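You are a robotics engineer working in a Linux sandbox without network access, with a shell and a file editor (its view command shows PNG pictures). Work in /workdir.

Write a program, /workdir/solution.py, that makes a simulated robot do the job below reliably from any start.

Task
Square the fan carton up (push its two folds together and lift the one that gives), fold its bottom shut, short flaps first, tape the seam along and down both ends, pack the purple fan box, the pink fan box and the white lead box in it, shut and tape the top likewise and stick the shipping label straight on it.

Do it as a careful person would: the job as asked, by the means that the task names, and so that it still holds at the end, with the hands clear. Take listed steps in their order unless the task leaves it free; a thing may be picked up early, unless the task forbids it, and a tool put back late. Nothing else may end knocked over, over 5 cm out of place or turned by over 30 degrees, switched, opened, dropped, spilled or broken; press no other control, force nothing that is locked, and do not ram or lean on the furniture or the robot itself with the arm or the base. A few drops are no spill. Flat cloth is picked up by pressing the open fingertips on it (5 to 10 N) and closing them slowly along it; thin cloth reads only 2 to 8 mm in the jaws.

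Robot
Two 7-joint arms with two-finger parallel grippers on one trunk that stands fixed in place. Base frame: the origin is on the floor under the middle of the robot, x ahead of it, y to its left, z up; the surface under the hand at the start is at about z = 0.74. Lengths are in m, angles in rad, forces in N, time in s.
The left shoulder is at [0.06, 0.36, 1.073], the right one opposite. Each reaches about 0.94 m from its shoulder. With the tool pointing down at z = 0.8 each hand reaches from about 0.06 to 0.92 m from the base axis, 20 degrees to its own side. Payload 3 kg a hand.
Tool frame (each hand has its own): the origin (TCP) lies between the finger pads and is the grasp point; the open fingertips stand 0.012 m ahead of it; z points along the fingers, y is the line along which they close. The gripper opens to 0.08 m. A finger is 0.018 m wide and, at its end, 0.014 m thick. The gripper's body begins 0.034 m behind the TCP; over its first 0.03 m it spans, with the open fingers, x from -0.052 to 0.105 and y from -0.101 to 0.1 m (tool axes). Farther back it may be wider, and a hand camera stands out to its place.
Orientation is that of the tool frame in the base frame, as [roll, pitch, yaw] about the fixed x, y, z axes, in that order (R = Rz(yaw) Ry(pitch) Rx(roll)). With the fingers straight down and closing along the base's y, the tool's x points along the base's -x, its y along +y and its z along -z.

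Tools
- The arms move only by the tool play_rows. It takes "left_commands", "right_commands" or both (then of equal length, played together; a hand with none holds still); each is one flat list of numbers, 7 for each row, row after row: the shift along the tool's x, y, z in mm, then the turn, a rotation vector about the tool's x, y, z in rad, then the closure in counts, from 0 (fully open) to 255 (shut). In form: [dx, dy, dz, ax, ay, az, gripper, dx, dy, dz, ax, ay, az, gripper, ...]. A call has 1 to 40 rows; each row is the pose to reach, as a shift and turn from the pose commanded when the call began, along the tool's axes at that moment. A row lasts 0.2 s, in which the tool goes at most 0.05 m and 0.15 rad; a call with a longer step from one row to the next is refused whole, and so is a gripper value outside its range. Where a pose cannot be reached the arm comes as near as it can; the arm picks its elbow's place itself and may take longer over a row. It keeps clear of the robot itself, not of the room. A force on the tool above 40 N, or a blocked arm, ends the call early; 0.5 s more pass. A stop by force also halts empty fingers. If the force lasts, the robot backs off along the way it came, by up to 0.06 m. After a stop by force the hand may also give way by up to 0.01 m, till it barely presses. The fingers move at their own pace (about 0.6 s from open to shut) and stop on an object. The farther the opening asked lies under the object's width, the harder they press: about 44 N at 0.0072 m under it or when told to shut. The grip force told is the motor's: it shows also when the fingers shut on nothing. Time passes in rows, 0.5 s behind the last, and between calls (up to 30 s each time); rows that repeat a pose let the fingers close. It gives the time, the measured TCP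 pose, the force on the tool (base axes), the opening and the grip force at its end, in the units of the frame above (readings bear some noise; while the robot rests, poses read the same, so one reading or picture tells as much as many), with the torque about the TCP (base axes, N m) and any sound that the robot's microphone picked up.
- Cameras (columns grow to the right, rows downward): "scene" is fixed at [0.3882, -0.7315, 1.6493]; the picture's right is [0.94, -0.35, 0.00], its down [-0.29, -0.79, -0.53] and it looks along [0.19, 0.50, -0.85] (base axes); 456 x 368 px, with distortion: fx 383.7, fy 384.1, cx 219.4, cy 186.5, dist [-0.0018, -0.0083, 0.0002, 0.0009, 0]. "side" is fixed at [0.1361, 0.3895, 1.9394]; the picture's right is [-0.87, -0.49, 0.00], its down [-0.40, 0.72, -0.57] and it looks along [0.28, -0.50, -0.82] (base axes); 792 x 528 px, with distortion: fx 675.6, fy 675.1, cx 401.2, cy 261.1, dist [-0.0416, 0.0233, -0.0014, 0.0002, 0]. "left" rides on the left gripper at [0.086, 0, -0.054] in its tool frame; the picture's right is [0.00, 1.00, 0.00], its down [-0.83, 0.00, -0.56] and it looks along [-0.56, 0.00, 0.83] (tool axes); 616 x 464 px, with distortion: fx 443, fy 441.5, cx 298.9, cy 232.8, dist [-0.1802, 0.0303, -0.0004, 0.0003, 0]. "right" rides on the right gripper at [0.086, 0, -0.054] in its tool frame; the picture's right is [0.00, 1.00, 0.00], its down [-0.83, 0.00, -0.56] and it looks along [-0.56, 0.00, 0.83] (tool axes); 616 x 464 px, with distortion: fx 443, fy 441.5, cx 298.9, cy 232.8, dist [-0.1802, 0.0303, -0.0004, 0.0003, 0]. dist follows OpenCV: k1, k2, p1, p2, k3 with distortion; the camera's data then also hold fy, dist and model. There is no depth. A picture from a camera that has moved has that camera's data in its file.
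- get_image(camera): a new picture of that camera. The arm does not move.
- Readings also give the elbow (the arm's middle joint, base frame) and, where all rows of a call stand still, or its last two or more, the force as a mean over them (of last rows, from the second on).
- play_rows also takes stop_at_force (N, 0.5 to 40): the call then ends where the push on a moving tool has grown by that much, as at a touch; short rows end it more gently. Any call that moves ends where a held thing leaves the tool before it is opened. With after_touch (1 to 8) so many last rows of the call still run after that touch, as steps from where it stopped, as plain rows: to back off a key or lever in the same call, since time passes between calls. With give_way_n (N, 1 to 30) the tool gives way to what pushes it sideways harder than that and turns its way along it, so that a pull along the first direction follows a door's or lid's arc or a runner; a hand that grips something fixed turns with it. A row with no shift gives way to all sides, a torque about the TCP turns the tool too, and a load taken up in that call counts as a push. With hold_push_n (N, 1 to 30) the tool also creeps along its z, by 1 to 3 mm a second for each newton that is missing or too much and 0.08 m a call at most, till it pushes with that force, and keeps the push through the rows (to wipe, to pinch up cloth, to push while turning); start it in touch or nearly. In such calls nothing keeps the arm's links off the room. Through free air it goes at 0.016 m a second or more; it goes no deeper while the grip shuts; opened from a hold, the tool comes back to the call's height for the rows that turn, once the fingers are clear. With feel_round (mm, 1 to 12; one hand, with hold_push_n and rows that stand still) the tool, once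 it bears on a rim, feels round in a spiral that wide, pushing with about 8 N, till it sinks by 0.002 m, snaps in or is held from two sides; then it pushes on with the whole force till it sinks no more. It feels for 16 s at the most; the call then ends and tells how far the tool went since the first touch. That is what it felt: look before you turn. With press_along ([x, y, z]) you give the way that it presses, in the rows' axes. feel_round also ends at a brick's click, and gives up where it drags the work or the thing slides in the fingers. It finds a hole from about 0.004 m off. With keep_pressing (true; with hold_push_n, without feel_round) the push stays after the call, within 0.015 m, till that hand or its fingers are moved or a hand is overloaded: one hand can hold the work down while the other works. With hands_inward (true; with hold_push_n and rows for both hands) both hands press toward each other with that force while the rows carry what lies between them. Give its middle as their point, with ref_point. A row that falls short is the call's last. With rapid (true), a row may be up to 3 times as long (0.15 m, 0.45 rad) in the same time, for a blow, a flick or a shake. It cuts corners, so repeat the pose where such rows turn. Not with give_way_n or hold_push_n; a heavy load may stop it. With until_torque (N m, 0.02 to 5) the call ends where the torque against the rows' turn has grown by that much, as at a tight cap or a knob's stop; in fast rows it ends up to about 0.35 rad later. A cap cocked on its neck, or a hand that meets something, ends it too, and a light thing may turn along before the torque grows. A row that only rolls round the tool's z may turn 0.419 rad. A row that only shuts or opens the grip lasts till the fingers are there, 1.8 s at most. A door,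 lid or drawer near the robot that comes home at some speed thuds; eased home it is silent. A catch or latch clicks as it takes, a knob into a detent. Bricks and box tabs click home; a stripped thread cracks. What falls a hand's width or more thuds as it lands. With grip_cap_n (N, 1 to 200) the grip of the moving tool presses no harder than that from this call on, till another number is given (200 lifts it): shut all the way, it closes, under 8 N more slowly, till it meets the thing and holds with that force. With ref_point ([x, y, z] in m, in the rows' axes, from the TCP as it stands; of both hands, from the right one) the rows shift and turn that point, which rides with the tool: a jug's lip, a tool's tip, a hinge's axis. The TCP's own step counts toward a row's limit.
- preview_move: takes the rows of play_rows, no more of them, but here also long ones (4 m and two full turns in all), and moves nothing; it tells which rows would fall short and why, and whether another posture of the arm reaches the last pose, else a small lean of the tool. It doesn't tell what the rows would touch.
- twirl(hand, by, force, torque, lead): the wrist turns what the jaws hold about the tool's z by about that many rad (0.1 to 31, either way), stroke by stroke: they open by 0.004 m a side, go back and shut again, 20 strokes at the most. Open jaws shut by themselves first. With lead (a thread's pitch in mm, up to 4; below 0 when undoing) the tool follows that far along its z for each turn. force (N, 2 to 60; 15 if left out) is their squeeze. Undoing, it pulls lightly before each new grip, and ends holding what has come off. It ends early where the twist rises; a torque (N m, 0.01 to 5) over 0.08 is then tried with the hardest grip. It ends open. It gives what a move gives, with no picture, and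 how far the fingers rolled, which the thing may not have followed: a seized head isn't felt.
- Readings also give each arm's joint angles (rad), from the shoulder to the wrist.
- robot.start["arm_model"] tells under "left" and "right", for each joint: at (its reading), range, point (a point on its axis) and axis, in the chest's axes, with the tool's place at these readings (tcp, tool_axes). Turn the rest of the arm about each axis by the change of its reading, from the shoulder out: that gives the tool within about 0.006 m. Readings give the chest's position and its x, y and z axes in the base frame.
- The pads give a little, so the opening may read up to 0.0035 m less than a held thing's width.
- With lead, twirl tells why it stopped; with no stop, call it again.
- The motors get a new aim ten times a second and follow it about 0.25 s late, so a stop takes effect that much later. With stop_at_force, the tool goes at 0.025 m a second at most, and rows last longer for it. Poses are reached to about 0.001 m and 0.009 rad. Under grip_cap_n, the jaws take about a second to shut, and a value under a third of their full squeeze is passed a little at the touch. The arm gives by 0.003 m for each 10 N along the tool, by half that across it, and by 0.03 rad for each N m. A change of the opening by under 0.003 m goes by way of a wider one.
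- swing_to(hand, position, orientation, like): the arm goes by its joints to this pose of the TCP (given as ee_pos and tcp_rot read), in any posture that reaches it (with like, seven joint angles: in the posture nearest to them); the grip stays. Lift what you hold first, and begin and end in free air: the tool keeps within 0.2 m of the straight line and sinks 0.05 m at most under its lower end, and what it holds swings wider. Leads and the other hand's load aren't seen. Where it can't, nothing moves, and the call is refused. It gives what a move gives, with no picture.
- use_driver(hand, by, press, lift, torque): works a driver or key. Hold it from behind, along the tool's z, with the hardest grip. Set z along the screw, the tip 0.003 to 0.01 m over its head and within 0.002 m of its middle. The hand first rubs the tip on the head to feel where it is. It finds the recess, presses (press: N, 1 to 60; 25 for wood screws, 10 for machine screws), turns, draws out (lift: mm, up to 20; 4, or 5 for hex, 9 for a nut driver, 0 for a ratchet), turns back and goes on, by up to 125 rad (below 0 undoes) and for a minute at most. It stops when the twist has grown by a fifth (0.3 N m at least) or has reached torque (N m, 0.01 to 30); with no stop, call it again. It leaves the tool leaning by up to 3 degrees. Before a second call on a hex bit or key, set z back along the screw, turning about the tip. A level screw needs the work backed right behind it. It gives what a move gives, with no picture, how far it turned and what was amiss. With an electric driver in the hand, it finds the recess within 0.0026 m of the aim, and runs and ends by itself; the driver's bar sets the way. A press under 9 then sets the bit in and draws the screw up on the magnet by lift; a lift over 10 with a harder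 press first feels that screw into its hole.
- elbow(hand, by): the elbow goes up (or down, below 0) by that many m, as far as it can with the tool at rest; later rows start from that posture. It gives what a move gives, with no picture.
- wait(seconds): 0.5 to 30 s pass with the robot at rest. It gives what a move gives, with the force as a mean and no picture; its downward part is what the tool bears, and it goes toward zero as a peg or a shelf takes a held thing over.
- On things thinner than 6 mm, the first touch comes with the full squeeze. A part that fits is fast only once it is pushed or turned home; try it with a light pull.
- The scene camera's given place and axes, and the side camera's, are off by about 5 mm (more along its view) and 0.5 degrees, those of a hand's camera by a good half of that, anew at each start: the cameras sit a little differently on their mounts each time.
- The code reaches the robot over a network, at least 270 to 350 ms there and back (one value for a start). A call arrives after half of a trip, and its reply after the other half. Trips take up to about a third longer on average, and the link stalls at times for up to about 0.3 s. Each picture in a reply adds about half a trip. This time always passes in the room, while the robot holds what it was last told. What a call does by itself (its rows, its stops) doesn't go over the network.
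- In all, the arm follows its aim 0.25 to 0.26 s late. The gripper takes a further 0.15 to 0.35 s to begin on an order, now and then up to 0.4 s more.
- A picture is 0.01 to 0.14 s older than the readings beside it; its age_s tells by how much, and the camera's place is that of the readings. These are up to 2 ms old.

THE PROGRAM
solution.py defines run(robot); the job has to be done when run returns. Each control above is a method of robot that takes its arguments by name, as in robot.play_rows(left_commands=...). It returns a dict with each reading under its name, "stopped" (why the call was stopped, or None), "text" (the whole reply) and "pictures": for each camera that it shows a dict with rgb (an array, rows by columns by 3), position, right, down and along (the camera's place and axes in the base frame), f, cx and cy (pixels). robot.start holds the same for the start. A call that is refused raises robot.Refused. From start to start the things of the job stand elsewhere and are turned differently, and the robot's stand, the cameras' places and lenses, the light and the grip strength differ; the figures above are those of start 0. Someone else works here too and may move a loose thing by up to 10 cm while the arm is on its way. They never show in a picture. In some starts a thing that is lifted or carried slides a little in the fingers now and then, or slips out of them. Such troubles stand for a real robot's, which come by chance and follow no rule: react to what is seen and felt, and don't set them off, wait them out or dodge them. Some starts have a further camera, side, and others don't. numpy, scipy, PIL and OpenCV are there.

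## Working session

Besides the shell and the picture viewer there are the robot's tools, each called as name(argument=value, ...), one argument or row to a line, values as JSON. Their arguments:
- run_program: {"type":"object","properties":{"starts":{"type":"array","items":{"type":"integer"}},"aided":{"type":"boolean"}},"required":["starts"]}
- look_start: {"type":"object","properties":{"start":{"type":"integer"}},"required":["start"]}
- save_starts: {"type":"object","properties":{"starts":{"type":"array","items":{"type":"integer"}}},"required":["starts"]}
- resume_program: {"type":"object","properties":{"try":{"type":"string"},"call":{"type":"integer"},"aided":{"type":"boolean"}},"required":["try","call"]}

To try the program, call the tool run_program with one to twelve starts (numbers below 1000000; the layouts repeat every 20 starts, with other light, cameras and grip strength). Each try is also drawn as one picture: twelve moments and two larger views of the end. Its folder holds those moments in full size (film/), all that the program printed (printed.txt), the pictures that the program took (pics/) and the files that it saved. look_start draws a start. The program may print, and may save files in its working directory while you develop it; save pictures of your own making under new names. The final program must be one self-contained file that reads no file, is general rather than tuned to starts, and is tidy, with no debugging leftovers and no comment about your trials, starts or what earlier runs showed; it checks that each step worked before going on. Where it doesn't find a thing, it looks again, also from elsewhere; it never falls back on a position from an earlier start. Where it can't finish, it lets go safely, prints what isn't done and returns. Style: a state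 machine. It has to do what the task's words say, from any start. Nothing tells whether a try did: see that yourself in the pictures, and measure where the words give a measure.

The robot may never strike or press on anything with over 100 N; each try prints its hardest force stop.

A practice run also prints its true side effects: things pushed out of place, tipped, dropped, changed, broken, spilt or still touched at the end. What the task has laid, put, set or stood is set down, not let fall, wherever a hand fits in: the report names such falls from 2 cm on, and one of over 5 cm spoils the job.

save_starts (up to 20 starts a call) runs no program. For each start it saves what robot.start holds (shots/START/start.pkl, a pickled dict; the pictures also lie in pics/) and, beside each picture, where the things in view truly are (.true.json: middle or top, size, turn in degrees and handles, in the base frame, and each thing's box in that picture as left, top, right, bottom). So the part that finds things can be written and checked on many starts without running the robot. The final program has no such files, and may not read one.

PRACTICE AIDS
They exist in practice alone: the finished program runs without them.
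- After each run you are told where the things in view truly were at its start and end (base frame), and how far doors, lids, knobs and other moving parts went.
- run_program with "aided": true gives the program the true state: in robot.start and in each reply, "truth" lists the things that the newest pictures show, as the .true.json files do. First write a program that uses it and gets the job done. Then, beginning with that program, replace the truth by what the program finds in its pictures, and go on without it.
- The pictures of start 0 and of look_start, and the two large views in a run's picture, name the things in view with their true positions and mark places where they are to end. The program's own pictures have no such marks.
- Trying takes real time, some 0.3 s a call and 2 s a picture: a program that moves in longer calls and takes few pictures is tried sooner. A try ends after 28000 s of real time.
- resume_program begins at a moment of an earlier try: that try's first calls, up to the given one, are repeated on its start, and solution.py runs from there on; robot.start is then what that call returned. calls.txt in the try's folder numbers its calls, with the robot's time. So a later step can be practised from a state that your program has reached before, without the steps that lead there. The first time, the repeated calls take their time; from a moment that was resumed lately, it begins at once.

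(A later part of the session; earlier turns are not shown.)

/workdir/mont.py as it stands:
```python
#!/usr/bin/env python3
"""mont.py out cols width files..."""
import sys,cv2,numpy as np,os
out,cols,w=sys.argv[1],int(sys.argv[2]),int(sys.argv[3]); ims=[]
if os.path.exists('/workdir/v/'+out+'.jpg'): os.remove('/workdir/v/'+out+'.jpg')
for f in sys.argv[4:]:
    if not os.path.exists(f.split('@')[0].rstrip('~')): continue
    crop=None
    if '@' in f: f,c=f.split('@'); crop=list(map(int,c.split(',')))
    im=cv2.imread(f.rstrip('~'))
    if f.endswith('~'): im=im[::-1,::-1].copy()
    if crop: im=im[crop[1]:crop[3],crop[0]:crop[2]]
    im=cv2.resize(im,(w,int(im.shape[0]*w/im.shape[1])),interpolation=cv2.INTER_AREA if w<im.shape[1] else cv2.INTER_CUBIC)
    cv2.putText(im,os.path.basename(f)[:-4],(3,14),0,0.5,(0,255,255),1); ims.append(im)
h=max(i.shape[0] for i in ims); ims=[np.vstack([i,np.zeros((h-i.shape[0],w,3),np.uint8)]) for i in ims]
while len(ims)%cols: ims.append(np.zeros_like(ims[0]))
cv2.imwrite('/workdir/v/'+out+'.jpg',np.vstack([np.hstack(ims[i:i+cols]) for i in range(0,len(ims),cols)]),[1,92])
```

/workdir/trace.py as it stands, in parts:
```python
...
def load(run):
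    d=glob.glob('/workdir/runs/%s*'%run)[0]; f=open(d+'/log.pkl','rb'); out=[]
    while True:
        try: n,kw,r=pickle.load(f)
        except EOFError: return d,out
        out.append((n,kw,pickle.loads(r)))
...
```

```bash
cd /workdir; cat runs/048_start39/states.txt | head; python3 trace.py 048_start39 12 50 x | cut -c1-260; python3 mont.py a 3 640 runs/048_start39/film/0[0-5]*.png
```

```text
0 survey
12 make_room
26 stand_up
49 check_standing
55 square
64 check_standing
76 square
85 check_standing
97 square
106 check_standing
13 prepare(clear_of, **paths)| R F-0,-0,0 g56 476,-487,1144 |  c360,-174,742/-97/0 
14 swing prepare(clear_of, **paths)| R F-0,-1,0 g56 480,-460,1142 
15 prepare(clear_of, **paths)| R F0,-0,0 g56 364,-640,1027 
17 move(**{hand: path[1] for hand, pa| R F0,-0,1 g56 390,-618,837 
19 move(right=grip, speed=0.06)| R F-0,0,0 g56 391,-620,769 
20 grip(right=0)| R F1,0,1 g22 391,-620,769 
22 shift(right=Z * 0.08, speed=0.06)| R F0,-0,-5 g22 390,-619,848 
23 move(right=[above, shifted(grip, Z| R F1,-1,-4 g22 388,-654,790 
24 touch(5, right=-Z * 0.03)| R F-0,0,-4 g22 388,-654,769 TOUCH
25 grip(right=0.052)| R F0,-1,-1 g52 389,-656,768 
26 shift(right=Z * 0.08)| R F-0,0,-1 g52 389,-655,849 
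27 prepare(clear_of, **paths)| L F0,-0,-1 g40 456,322,1123 R F0,0,-0 g40 478,-458,1138 
28 swing prepare(clear_of, **paths)| R F-0,-0,0 g40 475,-503,1148 
29 swing prepare(clear_of, **paths)| L F-0,-1,-0 g40 467,356,1131 
30 prepare(clear_of, **paths)| L F-1,1,0 g40 374,-41,1015 R F1,1,1 g40 320,-504,1018 
33 move(**{hand: path[1] for hand, pa| L F-1,-0,0 g40 376,-40,859 R F-1,0,0 g40 323,-503,857 
36 move(**together(standing_up(place,| L F-0,-0,0 g40 378,-40,758 R F-0,-1,0 g40 322,-505,758 
37 move(**together(standing_up(place,| L F1,29,10 g40 377,-46,758 R F-4,-30,1 g40 324,-496,759 |  c360,-171,742/-97/0 
38 push += bear(32, 0.008, **inward)| L F3,29,11 g40 377,-46,758 R F-4,-34,-0 g40 323,-496,759 
39 move(**together(standing_up(place,| L F1,12,-1 g40 378,-45,761 R F-2,-11,4 g40 327,-473,848 | lw=30 c361,-171,744/-97/1 
40 move(**together(standing_up(place,| L F0,0,0 g40 366,-142,941 R F0,0,0 g40 342,-341,941 |  c363,-162,742/-97/0 
41 hold += bear(7, 0.006, **inward)| L F-1,0,0 g40 366,-145,940 R F-0,-0,0 g40 342,-337,942 
42 hold += bear(7, 0.006, **inward)| L F1,0,0 g40 366,-149,940 R F0,0,0 g40 343,-335,941 
43 hold += bear(7, 0.006, **inward)| L F0,1,1 g40 365,-149,940 R F-0,-1,-1 g40 342,-335,942 
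44 touch(3, **{hand: -Z * max(drop, 0| L F-1,0,0 g40 365,-149,890 R F-0,0,-0 g40 342,-334,896 !!right hand out of reach, approached as far as the arm can: row 13 (row 13: the arm would meet the robot's body; short by 0.007 m and 0.0 rad)
45 touch(3, **{hand: -Z * max(drop, 0| L F-0,0,-0 g40 365,-149,883 R F-0,-0,0 g40 343,-335,893 !!right hand out of reach, approached as far as the arm can: row 2 (row 2: the arm would meet the robot's body; short by 0.004 m and 0.0 rad)
46 touch(3, **{hand: -Z * max(drop, 0| L F-0,0,1 g40 365,-149,789 R F0,0,0 g40 344,-335,801 TOUCH
47 grip(**{hand: min(gap(hand) + 0.01| L F-0,-0,0 g56 366,-149,789 R F-0,0,1 g56 345,-335,801 
48 shift(**{hand: Z * 0.01 - aim[hand| L F0,-1,-1 g56 370,-125,817 R F0,-0,-0 g56 342,-356,833 
49 shift(**{hand: Z * np.clip(TABLE +| L F-0,0,0 g56 366,-124,1018 R F0,0,-0 g56 341,-356,1020 
50 prepare(**{hand: [p] for hand, p i| L F0,-0,0 g56 443,142,1198 R F-0,-0,-1 g56 498,-318,1199 
```

View /workdir/v/a.jpg

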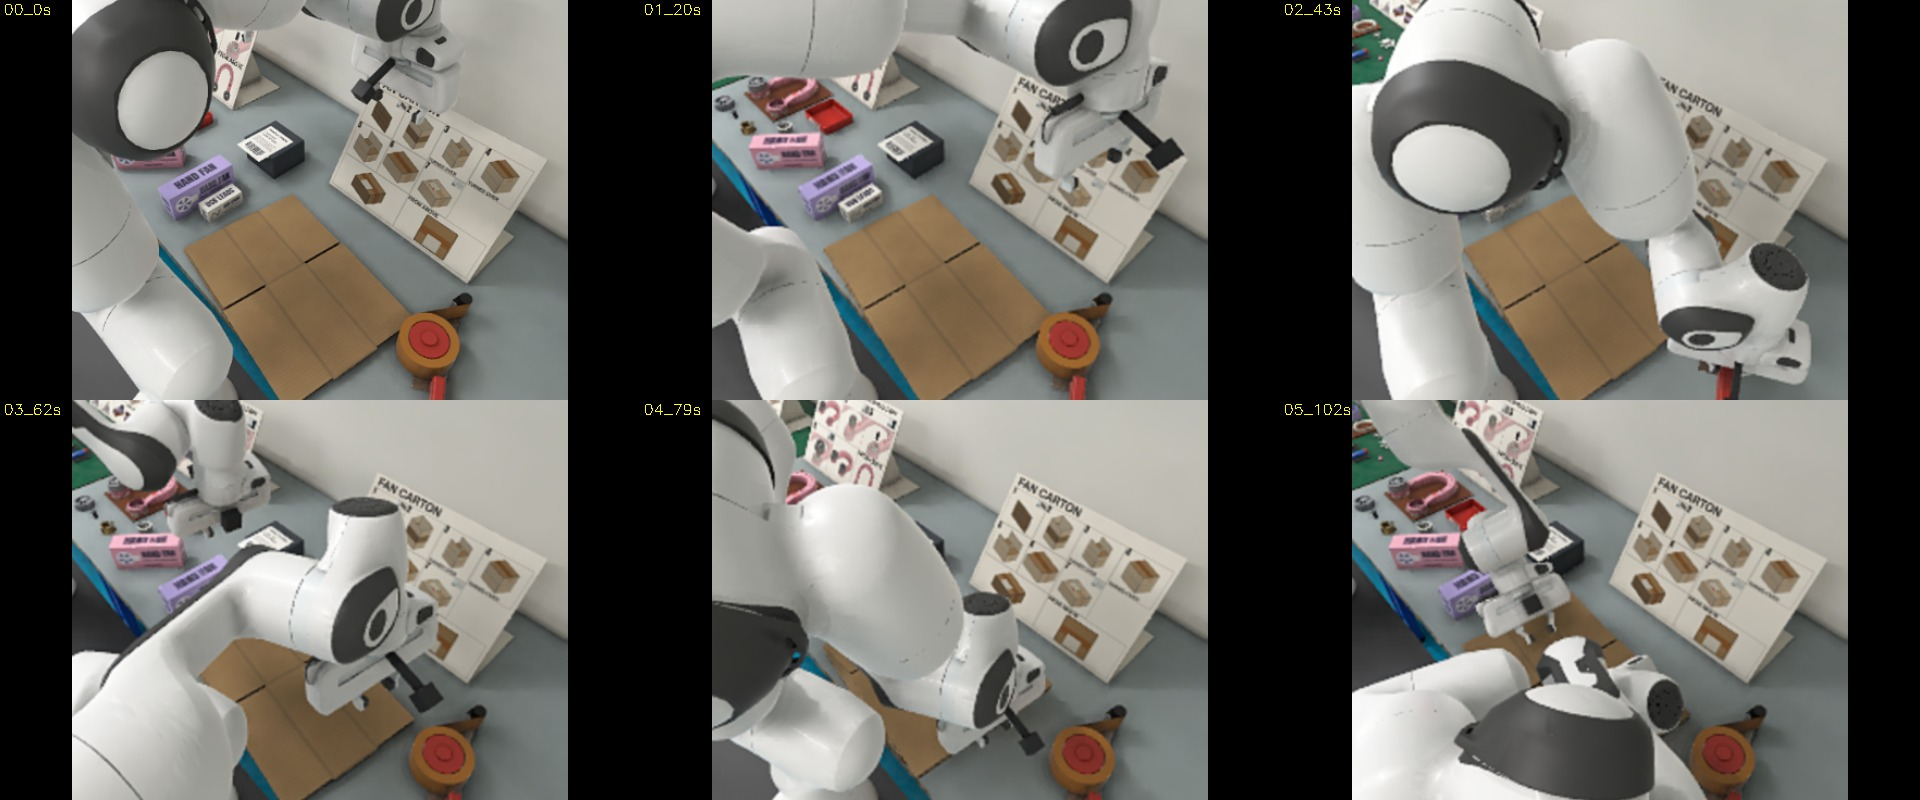

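```bash
cd /workdir; for r in 048_start23 048_start28 048_start34 048_start39 048_start45 048_start61 048_start64 048_start77 047_start41 047_start44 047_start53 047_start57; do echo == $r; python3 trace.py $r 0 70 x | grep -A4 -B2 "push += bear" | grep -v "^--" | cut -d'|' -f2- | cut -c1-130 | tail -n +1; done 2>&1 | head -120
```

```text
== 048_start23
== 048_start28
 L F-0,0,-1 g40 398,3,756 R F-0,1,1 g40 467,-460,759 
 L F-6,29,10 g40 399,-5,756 R F6,-29,0 g40 466,-453,760 |  c419,-129,742/-81/0 
 L F-6,32,11 g40 399,-5,756 R F5,-34,-0 g40 467,-453,760 
 L F-1,12,-1 g40 398,-3,763 R F2,-11,4 g40 464,-429,848 | lw=31 c419,-129,745/-81/2 
 L F-3,11,3 g40 413,-96,941 R F1,-8,2 g40 444,-298,942 | lw=135 c426,-177,840/-81/56 
 L F-2,12,-1 g40 415,-98,1000 R F2,-11,-1 g40 444,-299,1000 | lw=135 c427,-179,908/-82/55 
 L F-0,11,-2 g40 426,-78,1009 R F-1,-11,-0 g40 416,-281,1010 | lw=135 c330,-155,1008/-148/90 
== 048_start34
 L F0,0,1 g40 401,-35,756 R F0,1,1 g40 403,-505,760 
 L F-3,28,8 g40 401,-43,756 R F-0,-31,2 g40 401,-496,760 |  c398,-169,742/-90/0 
 L F-5,30,9 g40 401,-43,756 R F-1,-31,1 g40 401,-496,760 |  c399,-168,742/-90/0 
 L F-5,33,11 g40 402,-43,756 R F1,-34,1 g40 401,-495,760 
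 L F-0,11,-2 g40 401,-41,762 R F-1,-12,4 g40 402,-472,848 | lw=30 c399,-169,745/-90/1 
 L F-1,8,0 g40 401,-136,940 R F-1,-8,-1 g40 401,-341,943 | lw=135 c398,-219,840/-90/55 
 L F-1,11,-1 g40 403,-138,1000 R F1,-10,-1 g40 402,-340,1000 | lw=135 c399,-219,908/-90/56 
 L F0,10,1 g40 377,-149,1009 R F-1,-10,-2 g40 368,-351,1010 | lw=135 c282,-225,1012/-149/90 
== 048_start39
 L F-0,-0,0 g40 378,-40,758 R F-0,-1,0 g40 322,-505,758 
 L F1,29,10 g40 377,-46,758 R F-4,-30,1 g40 324,-496,759 |  c360,-171,742/-97/0 
 L F3,29,11 g40 377,-46,758 R F-4,-34,-0 g40 323,-496,759 
 L F1,12,-1 g40 378,-45,761 R F-2,-11,4 g40 327,-473,848 | lw=30 c361,-171,744/-97/1 
 L F0,0,0 g40 366,-142,941 R F0,0,0 g40 342,-341,941 |  c363,-162,742/-97/0 
 L F-1,0,0 g40 366,-145,940 R F-0,-0,0 g40 342,-337,942 
 L F1,0,0 g40 366,-149,940 R F0,0,0 g40 343,-335,941 
== 048_start45
 L F-1,-0,1 g40 453,-35,758 R F-1,0,-1 g40 451,-504,758 
 L F-3,28,10 g40 452,-43,757 R F1,-31,5 g40 450,-496,759 |  c448,-168,742/-90/0 
 L F-6,31,14 g40 453,-43,757 R F1,-32,2 g40 450,-496,759 
 L F1,11,-1 g40 452,-41,762 R F2,-11,4 g40 450,-472,848 | lw=30 c447,-168,744/-90/1 
 L F-0,8,2 g40 452,-136,940 R F1,-8,2 g40 451,-340,942 | lw=135 c448,-218,840/-90/56 
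 L F-1,11,-0 g40 451,-138,1000 R F1,-11,-0 g40 450,-340,1000 | lw=135 c447,-219,908/-90/56 
 L F1,11,0 g40 426,-147,1009 R F-0,-12,-1 g40 416,-350,1010 | lw=135 c330,-224,1014/-148/90 
== 048_start61
 L F-0,0,-0 g40 363,53,757 R F-0,0,1 g40 462,-405,758 
 L F-9,28,11 g40 366,45,757 R F8,-30,3 g40 460,-398,759 |  c390,-78,742/-78/0 
 L F-9,28,10 g40 366,45,757 R F6,-30,2 g40 460,-398,759 
 L F-7,30,11 g40 366,45,757 R F6,-32,2 g40 460,-398,759 
 L F-2,11,-2 g40 365,46,762 R F2,-10,3 g40 456,-375,848 | lw=30 c390,-79,744/-78/1 
 L F-2,8,-0 g40 386,-45,940 R F2,-7,0 g40 429,-246,943 | lw=135 c401,-127,840/-78/55 
 L F-3,9,-0 g40 387,-47,1000 R F2,-10,0 g40 429,-246,999 | lw=135 c402,-127,907/-78/56 
 L F1,10,-1 g40 380,-63,1010 R F-2,-11,-1 g40 371,-266,1009 | lw=135 c285,-140,1012/-148/90 
== 048_start64
 L F-0,-0,-0 g40 449,14,756 R F-0,0,-0 g40 451,-455,758 
 L F-1,26,9 g41 450,7,756 R F0,-31,-0 g40 450,-446,758 |  c448,-119,742/-90/0 
 L F-4,30,10 g41 450,7,756 R F0,-34,0 g40 449,-446,758 
 L F-0,11,-2 g40 448,9,761 R F1,-10,3 g40 449,-423,846 | lw=30 c447,-119,744/-90/1 
 L F-1,7,-0 g40 448,-86,940 R F-0,-8,-0 g40 450,-290,943 | lw=135 c447,-169,840/-90/55 
 L F-1,8,-0 g40 450,-87,1000 R F0,-9,-1 g40 450,-290,999 | lw=135 c449,-168,908/-90/56 
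 L F1,11,-0 g40 426,-133,1008 R F-0,-11,-2 g40 415,-336,1010 | lw=135 c330,-209,1010/-149/90 
== 048_start77
 L F0,1,0 g40 674,-28,758 R F-0,1,-0 g40 749,-492,758 
 L F-7,22,6 g40 679,-37,756 R F4,-21,0 g40 746,-486,760 |  c693,-162,742/-82/0 
 L F-10,32,9 g40 680,-38,756 R F6,-29,1 g40 746,-486,761 | lw=3 c694,-163,742/-82/0 
 L F-1,6,-0 g40 675,-36,762 R F2,-8,1 g40 745,-462,848 | lw=30 c692,-163,745/-81/2 
 L F-1,6,1 g40 692,-128,940 R F2,-5,0 g40 723,-330,942 | lw=135 c700,-210,840/-81/55 
 L F-2,7,1 g40 692,-129,940 R F3,-6,1 g40 723,-331,942 | lw=135 c700,-211,840/-81/56 
 L F-2,8,-1 g40 692,-130,1000 R F3,-8,-0 g40 724,-331,999 | lw=135 c701,-211,907/-81/56 
== 047_start41
 L F-1,-1,-0 g40 360,52,757 R F-0,0,-0 g40 456,-407,758 
 L F-5,29,7 g40 362,44,757 R F7,-29,2 g40 455,-399,759 |  c390,-78,742/-78/0 
 L F-8,32,9 g40 362,44,757 R F7,-32,1 g40 454,-399,759 
 L F-1,10,-2 g40 362,47,762 R F2,-10,3 g40 450,-376,848 | lw=30 c391,-78,745/-78/1 
 L F-2,8,-0 g40 382,-47,942 R F1,-7,0 g40 424,-247,942 | lw=135 c402,-126,840/-78/56 
 L F-3,12,-0 g40 383,-47,1001 R F2,-11,-1 g40 423,-246,1000 | lw=135 c402,-126,908/-79/56 
 L F0,11,-0 g40 377,-64,1009 R F-0,-11,-0 g40 368,-266,1009 | lw=135 c281,-140,1007/-148/90 
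== 047_start44
 L F1,0,0 g40 449,16,757 R F0,-0,-1 g40 447,-453,759 
 L F-3,28,10 g40 450,8,756 R F-1,-32,4 g40 447,-445,759 |  c449,-118,742/-90/0 
 L F-3,30,9 g40 450,8,756 R F-1,-34,-0 g40 446,-445,759 
 L F1,10,-1 g40 449,10,762 R F-0,-11,3 g40 447,-422,847 | lw=30 c449,-118,745/-90/1 
 L F-1,7,0 g40 450,-86,941 R F1,-8,-0 g40 448,-291,942 | lw=135 c448,-168,840/-91/56 
 L F-1,12,-0 g40 450,-87,1001 R F1,-11,-0 g40 448,-290,1000 | lw=135 c449,-168,908/-90/56 
 L F0,12,-2 g40 425,-134,1008 R F-0,-12,-0 g40 416,-336,1009 | lw=135 c329,-210,1009/-148/90 
== 047_start53
 L F0,1,0 g40 482,-92,758 R F-1,-0,1 g40 434,-558,759 
 L F-2,29,10 g40 482,-99,757 R F-4,-31,3 g40 435,-550,759 |  c469,-224,742/-96/0 
 L F-4,31,12 g40 482,-99,757 R F-3,-31,-1 g40 435,-549,759 
 L F1,10,-2 g40 481,-98,761 R F-1,-10,3 g40 438,-527,848 | lw=30 c469,-225,744/-96/1 
 L F-0,7,0 g40 473,-192,941 R F-1,-7,2 g40 452,-396,942 | lw=135 c464,-274,840/-96/56 
 L F-1,11,-1 g40 473,-194,1000 R F-0,-10,-0 g40 451,-395,1000 | lw=135 c464,-274,908/-96/56 
 L F-0,10,-1 g40 477,-219,1009 R F-0,-10,1 g40 467,-421,1009 | lw=135 c381,-294,1009/-149/90 
== 047_start57
 L F-0,0,1 g40 678,-30,758 R F0,-1,1 g40 743,-494,758 
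 L F-8,23,6 g40 682,-39,757 R F4,-22,0 g40 740,-488,759 |  c696,-163,742/-83/0 
 L F-11,32,11 g40 682,-39,757 R F4,-28,1 g40 740,-488,760 |  c696,-164,742/-83/0 
 L F-10,31,10 g40 683,-39,757 R F5,-30,0 g40 740,-488,759 
 L F-2,8,-0 g40 679,-36,762 R F1,-8,2 g40 739,-464,848 | lw=30 c694,-163,744/-82/1 
 L F-1,6,1 g40 692,-130,941 R F-0,-6,1 g40 720,-333,942 | lw=135 c702,-212,840/-82/56 
 L F-2,8,-0 g40 693,-130,942 R F1,-7,0 g40 721,-333,942 
 L F-2,9,-0 g40 694,-131,1000 R F1,-9,-2 g40 721,-332,999 | lw=135 c703,-211,908/-82/56 
```

```bash
cd /workdir; cat finds.py; python3 finds.py 048_start39 | head -40; python3 trace.py 048_start39 0 70 | grep -c . ; cat runs/048_start39/printed.txt | head -20
```

```text
"""finds.py RUN : every Shape.find against the truth"""
import sys,glob,pickle,numpy as np
exec(open('/workdir/core.py').read())
np.set_printoptions(precision=1,suppress=True,linewidth=200)
def true_carton(T):
    f=T.get('fan carton'); 
    if not f: return None
    u=heading(f['yaw']); c=np.array(f['centre']); w=T.get('fan carton inside')
    L,R,B=(T.get('fan carton %s wall'%k) for k in('left','right','back'))
    if w: m=np.array(w.get('centre',w.get('top')))
    elif L and R: m=(np.array(L['centre'])+R['centre'])/2
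    else: return None
    if B: m=(c+B['centre'])/2
    return np.array([m[0],m[1],f['yaw'],L['now'] if L else 90])
N=dict(purple='purple fan box',pink='pink fan box',white='white lead box',label='shipping label')
for d in sorted(glob.glob('/workdir/runs/%s*'%sys.argv[1])):
    f=open(d+'/finds.pkl','rb'); o=[]
    while True:
        try: n,fn,name,g,(pl,s),T=pickle.load(f)
        except EOFError: break
        t=None
        if name in N and N[name] in T: t=np.array([*T[N[name]]['centre'][:2],T[N[name]]['yaw']+90])
        if name=='flat' and 'fan carton' in T: c=T['fan carton']; t=np.array([*(np.array(c['centre'])+.1*heading(c['yaw']))[:2],c['yaw']])
        if name=='gun' and 'red tape gun' in T: c=T['red tape gun']; t=np.array([*(np.array(c['centre'])+.035*heading(c['yaw'])+.009*heading(c['yaw']+90))[:2],c['yaw']])
        if name=='carton': t=true_carton(T)
        if n<8 and len(sys.argv)<3: continue
        e='none' if pl is None else '?' if t is None else '%.0f,%.0f,%.0f'%(*(pl[:2]-t[:2])*1000,wrap(pl[2]-t[2],180))
        if name=='carton' and pl is not None: e+=' k%.0f/%.0f'%(pl[3],t[3] if t is not None else 0)+(' guess%.0f,%.0f,%.0f'%(*(g[:2]-t[:2])*1000,wrap(g[2]-t[2],180)) if t is not None else '')
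        o.append('#%d %s %s s%.2f'%(n,name,e,s))
    print(d[-8:],' | '.join(o))
_start39 #12 flat -0,1,0 s0.94 | #12 gun -1,2,0 s0.89 | #12 label -1,1,1 s0.98 | #12 purple -0,-1,0 s0.99 | #12 pink -3,2,0 s0.66 | #12 white -1,2,0 s0.92 | #16 gun 1,2,-0 s0.94 | #32 flat 3,1,0 s0.89 | #55 carton 6,-84,1 k89/2 guess38,26,-42 s0.78 | #70 carton -4,-123,-0 k90/2 guess6,-84,1 s0.61 | #76 carton 28,-99,1 k90/2 guess6,-84,1 s0.66 | #91 carton -9,-146,0 k89/2 guess28,-99,1 s0.60 | #97 carton 30,-99,1 k90/2 guess28,-99,1 s0.66 | #112 carton 2,-146,-0 k90/2 guess30,-99,1 s0.63
55
#43   stand_up failed: nothing to press on for: left and right
#44   let_go failed: a move was cut short: out of reach
#45   let_go failed: a move was cut short: out of reach
#61   square failed: the flaps were missed
#82   square failed: the flaps were missed
#103   square failed: the flaps were missed
#116   square failed: a move was cut short: out of reach
#118   let_go failed: a move was cut short: out of reach
#120   let_go failed: a move was cut short: out of reach
#122   let_go failed: a move was cut short: out of reach
#124   let_go failed: a move was cut short: out of reach
#126   let_go failed: a move was cut short: out of reach
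#126 Not done: square the carton up; shut and tape the bottom; pack the purple box; pack the pink box; pack the white box; shut and tape the top; stick the label on.
```

```bash
cd /workdir; python3 trace.py 048_start61 150 166 x q | cut -c1-330;  python3 trace.py 048_start23 574 590 x q | cut -c1-330; cat runs/048_start64/states.txt | tail -12; python3 finds.py 048_start64 | tail -32
```

```text
150 prepare(clear_of, **paths)| L F1,2,15 g80 385,-121,959 q-0.7,-0.9,1.8,2.3,0.9,0.5,0.3 R F-0,1,0 g56 340,-559,1029 q-0.4,-0.6,-0.2,2.8,-0.2,1.0,-0.8 | bbf=90 fbf=90 lbf=90 lw=88 rbf=90 c341,-9,891/-127/90 
152 move(**{hand: path[1] for hand, pa| L F1,2,16 g80 385,-121,959 q-0.7,-0.9,1.8,2.3,0.9,0.5,0.3 R F-0,1,1 g56 371,-546,839 q-0.2,0.0,-0.3,2.8,-0.0,0.3,-0.8 
154 move(right=grip, speed=0.06)| L F0,2,16 g80 385,-121,959 q-0.7,-0.9,1.8,2.3,0.9,0.5,0.3 R F0,-0,0 g56 371,-547,769 q-0.4,0.3,-0.1,2.8,0.3,0.1,-1.0 
155 grip(right=0)| L F1,2,14 g80 385,-121,959 q-0.7,-0.9,1.8,2.3,0.9,0.5,0.3 R F-0,-1,-1 g22 371,-547,769 q-0.4,0.3,-0.1,2.8,0.3,0.1,-1.0 
157 shift(right=Z * 0.08, speed=0.06)| L F3,2,13 g80 385,-121,959 q-0.7,-0.9,1.8,2.3,0.9,0.5,0.3 R F0,-0,-4 g22 370,-546,849 q-0.2,-0.0,-0.3,2.8,-0.1,0.3,-0.8 
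158 move(right=pose(home['right'], pat| L F1,0,4 g80 385,-121,960 q-0.7,-0.9,1.8,2.3,0.9,0.5,0.3 R F1,1,-4 g22 317,-360,1328 q-0.2,-0.2,-0.1,1.9,0.6,2.8,0.3 | bbf=89 fbf=89 lbf=90 lw=88 rbf=90 c341,-9,891/-127/90 !!the right forearm leant on something, up to 24 N !!stopped in row 28 (right hand): the force on the tool passed its
159 shift(right=np.clip(force('right')| L F1,-0,5 g80 385,-121,960 q-0.7,-0.9,1.8,2.3,0.9,0.5,0.3 R F-0,-0,-4 g22 319,-357,1331 q-0.2,-0.2,-0.1,1.9,0.7,2.8,0.3 
160 shift(right=Z * 0.1, speed=0.08)| L F-2,1,4 g80 385,-121,962 q-0.7,-0.9,1.8,2.3,0.9,0.5,0.3 R F1,3,-11 g22 321,-356,1339 q-0.2,-0.2,-0.1,1.8,0.7,2.8,0.4 | bbf=88 fbf=88 lbf=90 lw=88 rbf=90 c341,-9,891/-127/90 !!the right forearm leant on something, up to 31 N !!stopped in row 3 (right hand): the force on the tool passed its 
161 shift(right=np.clip(force('right')| L F-1,-0,4 g80 386,-121,962 q-0.7,-0.9,1.8,2.3,0.9,0.5,0.3 R F-0,0,-5 g22 323,-347,1344 q-0.2,-0.2,-0.1,1.8,0.7,2.8,0.4 | bbf=88 fbf=88 lbf=90 lw=88 rbf=90 c342,-9,891/-127/90 !!the right forearm leant on something, up to 6 N
162 shift(right=np.clip(force('right')| L F1,-0,5 g80 386,-121,962 q-0.7,-0.9,1.8,2.3,0.9,0.5,0.3 R F0,-1,-4 g22 323,-346,1348 q-0.2,-0.2,-0.1,1.8,0.7,2.8,0.4 
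163 shift(right=Z * 0.1, speed=0.08)| L F0,-0,5 g80 386,-121,962 q-0.7,-0.9,1.8,2.3,0.9,0.5,0.3 R F0,0,-5 g22 322,-346,1449 q-0.3,-0.1,-0.1,1.6,1.2,2.9,0.8 !!the right forearm leant on something, up to 34 N
164 shift(right=np.clip(force('right')| L F-1,-0,5 g80 386,-121,962 q-0.7,-0.9,1.8,2.3,0.9,0.5,0.3 R F1,-0,-5 g22 323,-346,1454 q-0.3,-0.1,-0.1,1.6,1.2,2.9,0.9 
165 shift(right=Z * 0.1, speed=0.08)| L F-1,1,5 g80 386,-121,962 q-0.7,-0.9,1.8,2.3,0.9,0.5,0.3 R F-0,0,-5 g22 323,-346,1554 q-0.3,-0.0,-0.1,1.4,1.9,3.0,1.6 
166 prepare(right=[above, grip])| L F0,-1,4 g80 386,-121,962 q-0.7,-0.9,1.8,2.3,0.9,0.5,0.3 R F-0,0,-4 g22 310,-350,1345 q-0.2,-0.2,-0.1,1.9,0.7,2.8,0.4 !!the right forearm leant on something, up to 7 N
574 prepare(**together(approach, carri| L F-0,1,-0 g80 459,302,1122 q-0.2,-0.5,0.3,2.4,0.1,1.2,0.0 R F0,0,1 g80 522,-589,1178 q-0.5,-0.3,-0.0,2.1,0.1,1.1,-3.0 | bbf=90 btf=90 fbf=90 ftf=90 lbf=90 ltf=90 lw=88 rbf=90 rtf=90 c432,-201,792/25/90 
575 swing prepare(**together(approach, carri| R F0,-1,0 g80 421,-471,1221 q-0.4,-0.2,-0.1,1.9,0.4,2.0,-2.5 
576 swing prepare(**together(approach, carri| L F0,0,0 g80 519,180,1172 q0.6,-0.5,-0.3,2.4,0.6,0.7,-1.2 
577 prepare(**together(approach, carri| L F0,-1,1 g80 417,-169,964 q1.0,0.3,0.1,2.1,1.3,-0.0,-1.3 R F-0,0,1 g80 538,-415,963 q-0.4,0.2,0.1,2.1,0.5,1.4,-2.6 
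578 move(**together(approach), speed=0| L F-1,-0,0 g80 416,-170,835 q1.2,0.6,-0.1,1.9,2.3,0.1,-2.3 R F-0,-1,0 g80 539,-416,834 q-0.4,0.5,0.1,2.1,0.5,1.1,-2.7 
579 move(*carried[0], speed=0.025, dwe| L F-5,8,2 g80 425,-188,834 q1.1,0.6,-0.1,1.8,2.2,0.1,-2.2 R F6,-9,-0 g80 530,-399,835 q-0.4,0.4,0.1,2.2,0.5,1.1,-2.6 | bbf=90 btf=90 fbf=90 ftf=90 lbf=90 ltf=90 lw=88 rbf=90 rtf=90 c431,-203,792/26/90 
580 move(**together(carried), speed=0.| L F0,0,-1 g80 460,-95,842 q0.8,0.5,0.0,2.1,1.6,0.4,-2.2 R F1,-6,38 g79 462,-328,855 q-0.3,0.1,0.2,2.6,1.0,0.8,-2.5 | bbf=90 btf=90 fbf=90 ftf=90 lbf=90 ltf=90 lw=88 rbf=90 rtf=90 c457,-120,793/0/90 
581 touch(3, left=-Z * 0.016, right=-Z| L F-0,-0,-0 g80 460,-95,842 q0.8,0.5,0.0,2.1,1.6,0.4,-2.2 R F-1,0,1 g80 463,-329,856 q-0.3,0.1,0.2,2.6,1.0,0.8,-2.5 | bbf=90 btf=90 fbf=90 ftf=90 lbf=90 ltf=90 lw=88 rbf=90 rtf=90 c457,-120,792/0/90 !!stopped in row 2 (right hand): the force on the tool passed its limit at 51 N (the readin
582 touch(3, **{hand: -Z * max(drop, 0| L F-1,0,0 g80 460,-96,841 q0.8,0.5,0.0,2.1,1.6,0.4,-2.2 R F0,-2,1 g80 463,-329,855 q-0.3,0.1,0.2,2.6,1.0,0.8,-2.5 TOUCH
583 grip(**{hand: min(gap(hand) + 0.01| L F0,0,0 g80 460,-96,841 q0.8,0.5,0.0,2.1,1.6,0.4,-2.2 R F0,0,1 g80 463,-329,856 q-0.3,0.1,0.2,2.6,1.0,0.8,-2.5 
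584 shift(**{hand: Z * 0.01 - aim[hand| L F-0,-0,-1 g80 461,-76,875 q0.8,0.4,-0.0,2.2,1.5,0.5,-2.1 R F0,-0,-0 g80 463,-348,888 q-0.4,0.0,0.2,2.6,0.9,0.9,-2.5 
585 shift(**{hand: Z * np.clip(TABLE +| L F1,-0,-0 g80 460,-77,1019 q0.8,0.1,-0.1,2.3,1.1,0.6,-1.6 R F-0,-1,-1 g80 462,-348,1020 q-0.4,-0.3,0.1,2.5,0.8,1.2,-2.2 
586 prepare(**{hand: [p] for hand, p i| L F1,0,-0 g80 460,168,1170 q0.6,-0.5,-0.3,2.4,0.6,1.1,-1.5 R F0,-1,1 g80 480,-457,1221 q-0.4,-0.2,-0.1,2.0,0.6,1.7,-2.1 
587 swing prepare(**{hand: [p] for hand, p i| R F1,1,-1 g80 480,-586,1172 q-0.5,-0.3,0.0,2.1,0.0,1.3,-2.0 
588 swing prepare(**{hand: [p] for hand, p i| L F-0,-1,0 g80 478,274,1126 q0.2,-0.5,-0.0,2.4,0.1,1.1,-0.9 
589 prepare(**{hand: [p] for hand, p i| L F0,-1,0 g80 353,-108,1219 q0.4,-0.2,0.6,1.9,0.1,1.2,-0.0 R F0,0,-0 g80 466,-438,1207 q-0.4,-0.5,0.1,2.2,0.1,1.4,-1.7 
222 turn_over
232 check_turned
238 pack
262 check_box
268 pack
302 check_box
308 pack
346 check_box
352 pack
386 check_box
392 pack
430 check_box
_start64 #12 flat -0,-0,-0 s0.98 | #12 gun -1,1,1 s0.88 | #12 label 0,0,0 s0.97 | #12 purple -0,-1,0 s0.99 | #12 pink -1,2,1 s0.73 | #12 white -1,2,-0 s0.94 | #18 flat 1,-0,0 s0.91 | #39 carton -1,-2,1 k115/117 guess2,-23,3 s0.95 | #55 carton 0,-0,1 k87/88 guess-3,-2,-0 s0.95 | #71 carton 1,-0,1 k90/91 guess0,1,-0 s0.96 | #86 carton -1,1,1 k89/91 guess0,1,1 s0.89 | #102 carton -1,2,1 k89/91 guess-7,-0,4 s0.89 | #137 carton -5,1,0 k91/88 guess1,-13,-8 s0.64 | #141 gun 1,2,0 s0.92 | #211 carton 0,1,2 k86/88 guess-1,1,0 s0.86 | #238 carton -0,1,-0 k92/88 guess-1,-1,0 s0.96 | #245 purple 2,-0,0 s0.96 | #268 carton -0,1,-0 k93/88 guess-0,1,-0 s0.96 | #275 pink 32,-86,0 s0.66 | #279 pink none s0.00 | #283 pink -1,1,1 s0.93 | #287 pink 32,-87,0 s0.66 | #291 pink none s0.00 | #295 pink -1,1,1 s0.93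 | #299 pink 32,-86,0 s0.67 | #308 carton -1,1,-0 k92/88 guess-0,1,-0 s0.96 | #315 pink none s0.00 | #319 pink -1,1,1 s0.93 | #323 pink 32,-86,0 s0.63 | #327 pink none s0.00 | #331 pink -0,1,1 s0.94 | #335 pink 32,-86,0 s0.64 | #339 pink none s0.00 | #343 pink -1,1,1 s0.94 | #352 carton -0,1,-0 k93/88 guess-1,1,-0 s0.96 | #359 pink 32,-86,0 s0.67 | #363 pink none s0.00 | #367 pink -1,1,1 s0.94 | #371 pink 44,-117,1 s0.66 | #375 pink none s0.00 | #379 pink -1,1,1 s0.92 | #383 pink 32,-86,0 s0.67 | #392 carton -0,1,-0 k92/88 guess-0,1,-0 s0.96 | #399 pink none s0.00 | #403 pink -1,1,1 s0.93 | #407 pink 32,-86,0 s0.65 | #411 pink none s0.00 | #415 pink -1,1,1 s0.94 | #419 pink 32,-86,0 s0.63 | #423 pink none s0.00 | #427 pink -1,1,1 s0.93 | #436 carton -0,1,-0 k92/88 guess-0,1,-0 s0.96
```

```bash
cd /workdir; ls runs/048_start23/pics | tail -24 | grep png | tr '\n' ' '; cat runs/048_start23/states.txt | tail -8; python3 - <<'E'
from trace import load
d,L=load('048_start23')
T={}
for i,(n,kw,r) in enumerate(L[:592]):
    if isinstance(r,dict):
        for t in r.get('truth',[]): T[t['name']]=(i,t)
for k,(i,t) in T.items():
    if 'carton' not in k and 'centre' in t: print(i,k,t['centre'],t.get('size'),t.get('yaw'))
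E
ls runs/048_start64/pics | grep png | tr '\n' ' '
```

```text
554_right.png 560_right.png 622_left.png 623_right.png 630_right.png 634_right.png 652_left.png 653_right.png 660_left.png 662_left.png 707_left.png 708_right.png 523 end_tape
549 return_gun
556 check_tape
573 face_feeder
585 check_label
591 face_feeder
591 label
639 check_label
591 purple fan box [0.547, -0.222, 0.785] [0.054, 0.178, 0.076] 0.0
591 pink fan box [0.368, -0.219, 0.785] [0.054, 0.178, 0.076] -178.0
591 white lead box [0.461, -0.22, 0.765] [0.04, 0.1, 0.04] 1.0
591 shipping label [0.602, -0.013, 0.815] [0.092, 0.114, 0.0] -91.0
585 label feeder [0.628, -0.014, 0.777] [0.12, 0.118, 0.075] -91.0
588 red scrap tray [0.598, 0.275, 0.755] [0.12, 0.1, 0.03] -90.0
588 red tape gun [0.507, -0.68, 0.769] [0.307, 0.125, 0.058] -5.0
588 new impeller [0.473, 0.315, 0.752] [0.04, 0.04, 0.024] -90.0
588 broken impeller [0.393, 0.395, 0.752] [0.04, 0.04, 0.024] -90.0
588 neck fan body [0.572, 0.485, 0.769] [0.184, 0.193, 0.046] -90.0
573 leaflet [0.828, -0.46, 0.873] [0.42, 0.193, 0.265] -77.0
000_left.png 000_right.png 000_scene.png 000_side.png 006_left.png 007_right.png 014_left.png 015_right.png 022_left.png 023_right.png 025_left.png 026_right.png 050_left.png 051_right.png 071_left.png 072_right.png 091_left.png 092_right.png 110_left.png 111_right.png 128_left.png 130_right.png 170_right.png 175_right.png 177_right.png 180_right.png 187_right.png 250_left.png 251_right.png 259_right.png 263_right.png 280_left.png 281_right.png 289_left.png 291_left.png 312_left.png 313_right.png 321_right.png 325_right.png 330_right.png 334_right.png 338_right.png 343_right.png 347_right.png 355_left.png 356_right.png 364_right.png 368_right.png 372_right.png 377_right.png 381_right.png 385_right.png 390_right.png 394_right.png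 402_left.png 403_right.png 411_right.png 415_right.png 419_right.png 423_right.png 428_right.png 432_right.png 436_right.png 444_left.png 445_right.png 453_right.png 457_right.png 461_right.png 466_right.png 470_right.png 474_right.png 478_right.png 482_right.png 491_left.png 492_right.png 
```

```bash
cd /workdir; python3 mont.py a 3 616 runs/048_start64/pics/{321,325,330}_right.png runs/048_start64/pics/006_left.png runs/048_start23/pics/{622_left,623_right}.png; python3 trace.py 048_start64 268 286 x p| cut -c1-200
```

```text
268 pic right
269 park(other(hand))| L F-0,-0,0 g30 458,299,1123 | bbf=90 fbf=90 lbf=90 lw=88 rbf=90 c456,-58,792/0/90 
270 swing park(other(hand))| L F-1,-1,-0 g30 460,300,1123 
271 park(other(hand))| L F1,-0,0 g30 359,581,1191 
272 prepare(clear_of, **paths)| R F-0,0,0 g74 481,-457,1174 
273 swing prepare(clear_of, **paths)| R F-0,-0,-1 g74 480,-460,1173 
274 prepare(clear_of, **paths)| R F0,0,-0 g74 365,278,1057 
275 pic right
276 prepare(clear_of, **paths)| R F0,0,0 g74 478,-461,1174 
277 swing prepare(clear_of, **paths)| R F0,0,0 g74 480,-460,1173 
278 prepare(clear_of, **paths)| R F-0,0,0 g74 401,192,1055 
279 pic right
280 prepare(**{hand: [p] for hand, p i| R F-0,-1,-1 g74 477,-462,1171 
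281 swing prepare(**{hand: [p] for hand, p i| R F-1,0,0 g74 458,-475,1175 
282 prepare(**{hand: [p] for hand, p i| R F0,-0,-0 g74 260,122,1297 
283 pic right
284 prepare(clear_of, **paths)| R F-0,0,-0 g74 458,-473,1172 
285 swing prepare(clear_of, **paths)| R F-0,-1,-0 g74 480,-460,1173 
286 prepare(clear_of, **paths)| R F0,0,-0 g74 368,277,1051 
```

View /workdir/v/a.jpg

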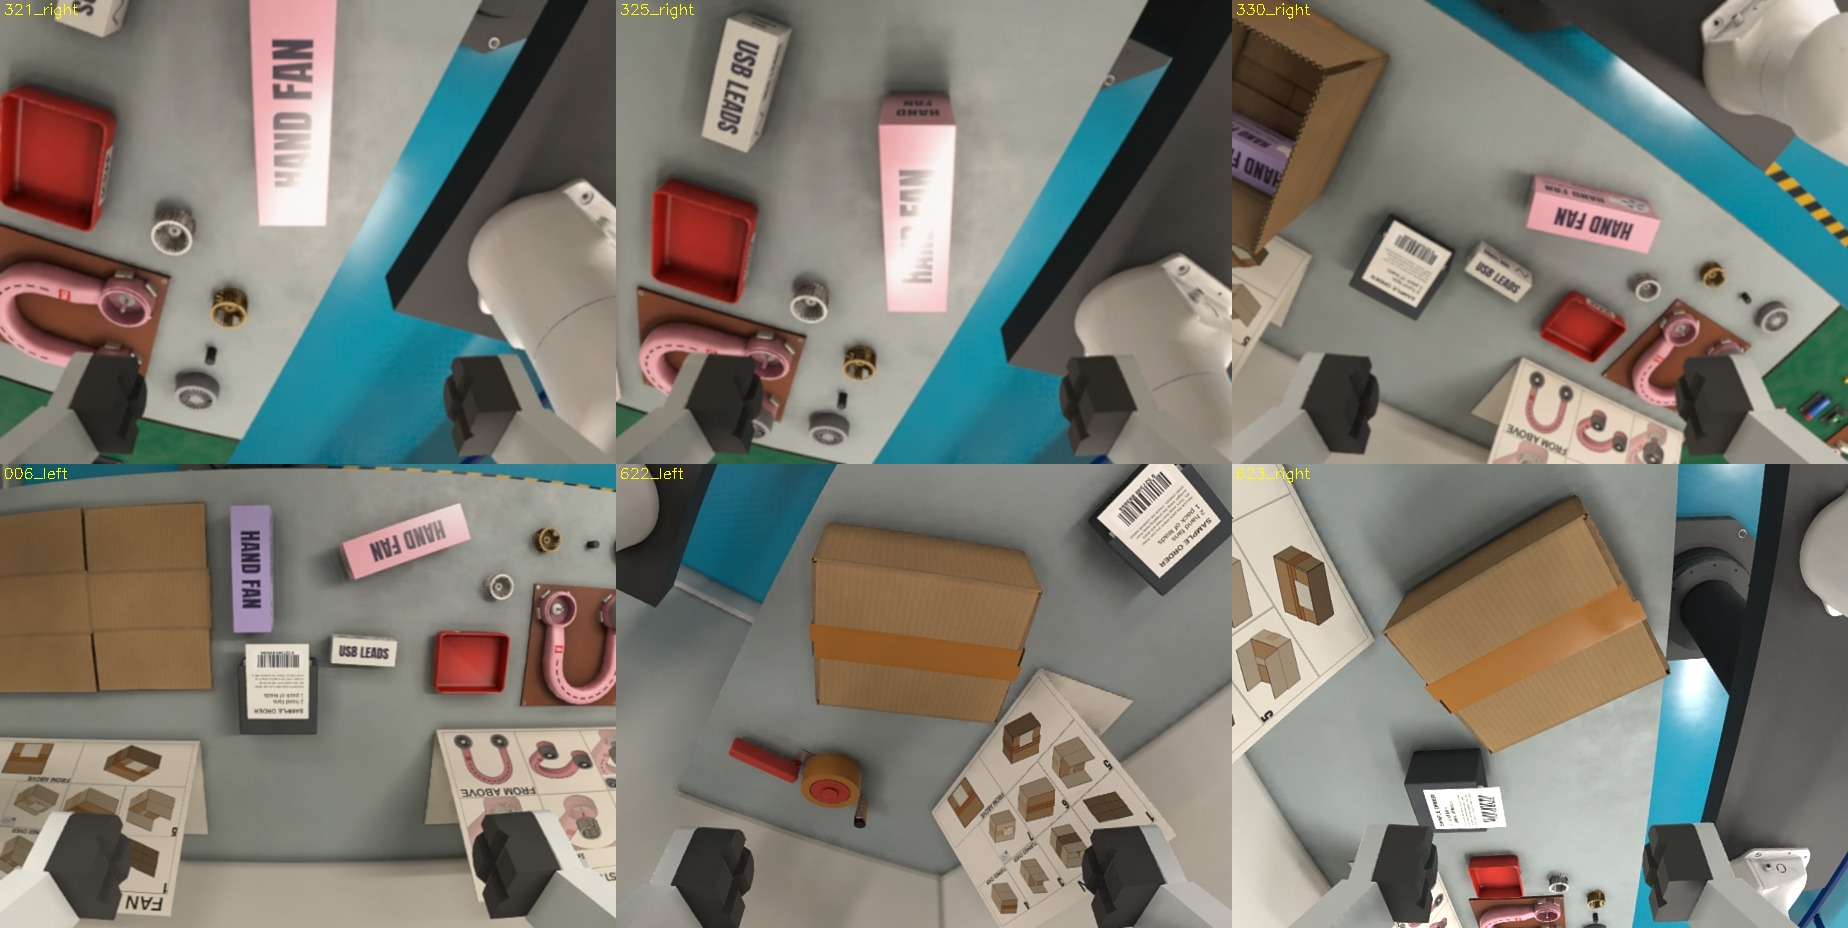

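```bash
cd /workdir; cat t_tape.py; python3 t_tape.py 048_start23 048_start64 2>&1 | tail -30
```

```text
"""t_tape.py RUN... : profiles that taped() sees, and rectified walls -> v/tw.jpg"""
exec(open('vt.py').read()); np.set_printoptions(precision=2); ims=[]
for run in sys.argv[1:]:
    d,L=load(run); P=pics(run); idx=[i for i,(n,kw,r) in enumerate(L) if n=='get_image' and kw['camera'] in HANDS]
    f=open(d+'/finds.pkl','rb')
    while True:
        try: n,fn,name,g,(pl,s),T=pickle.load(f)
        except EOFError: break
        if name!='carton' or len(g)!=4 or L[n][1]['where'][-1][0]!='check_tape' or s<.62: continue
        c=Carton(*pl,RIM_UPSIDE_DOWN if T['fan carton']['centre'][2]>.84 else RIM_UPRIGHT); k=idx.index(n)
        def prof(p,pts):
            b=p.sample(np.where(p.free>0,p.tone[...,1]-p.tone[...,0],np.nan),pts[:,None]+c.side*np.array([[-.045],[.045],[-.008],[.008]])); return b[:,:2].mean(1)-b[:,2:].mean(1)
        seam=c.point(np.linspace(-.115,.115,24)[:,None],0,LID); o='%s %d seam min %.2f'%(run,n,np.nanmax([prof(p,seam) for p in P[k-1:k+1]],0).min())
        for sg,p in zip((1,-1),P[k+1:k+3]):
            o+=' | '+' '.join('%2.0f'%(100*v) for v in prof(p,c.point(sg*OUTER_LENGTH,0,LID-np.arange(.006,.068,.006)[:,None])))
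            G=c.point(sg*OUTER_LENGTH,np.arange(-.06,.06,.0008)[None,:,None],LID-np.arange(-.004,.1,.0008)[:,None,None]); q=p.project(G).astype(np.float32)
            im=cv2.remap(p.rgb[...,::-1],q[...,0],q[...,1],1); im=np.clip(im*(110/np.median(im[...,2])*1.3),0,255).astype(np.uint8); im[5::12,:6]=255; im[67,:14]=255
            cv2.putText(im,run[-3:].strip('t')+(' B' if c.rim>.15 else ' T')+(' near' if sg>0 else ' far'),(20,125),0,.4,(255,255,255)); ims.append(im)
        print(o)
while len(ims)%8: ims.append(ims[0]*0)
cv2.imwrite('v/tw.jpg',np.vstack([np.hstack(ims[i:i+8]) for i in range(0,len(ims),8)]))
048_start23 267 seam min 0.56 | 30 24 18 17 18 20 21 23 28 25  6 | 33 31 27 26 21 17 16 18 25 11  0
048_start23 562 seam min 0.58 | 23 23 20 20 20 21 21 20 20 20 19 |  6  2 -3 -2 -3 -3 -3 -3 -3 -4 -6
048_start64 211 seam min 0.63 | 17 17 12 10  8  8 10 11 15 18  9 |  8  4  7 12 21 28 35 45 39  8 -0
```

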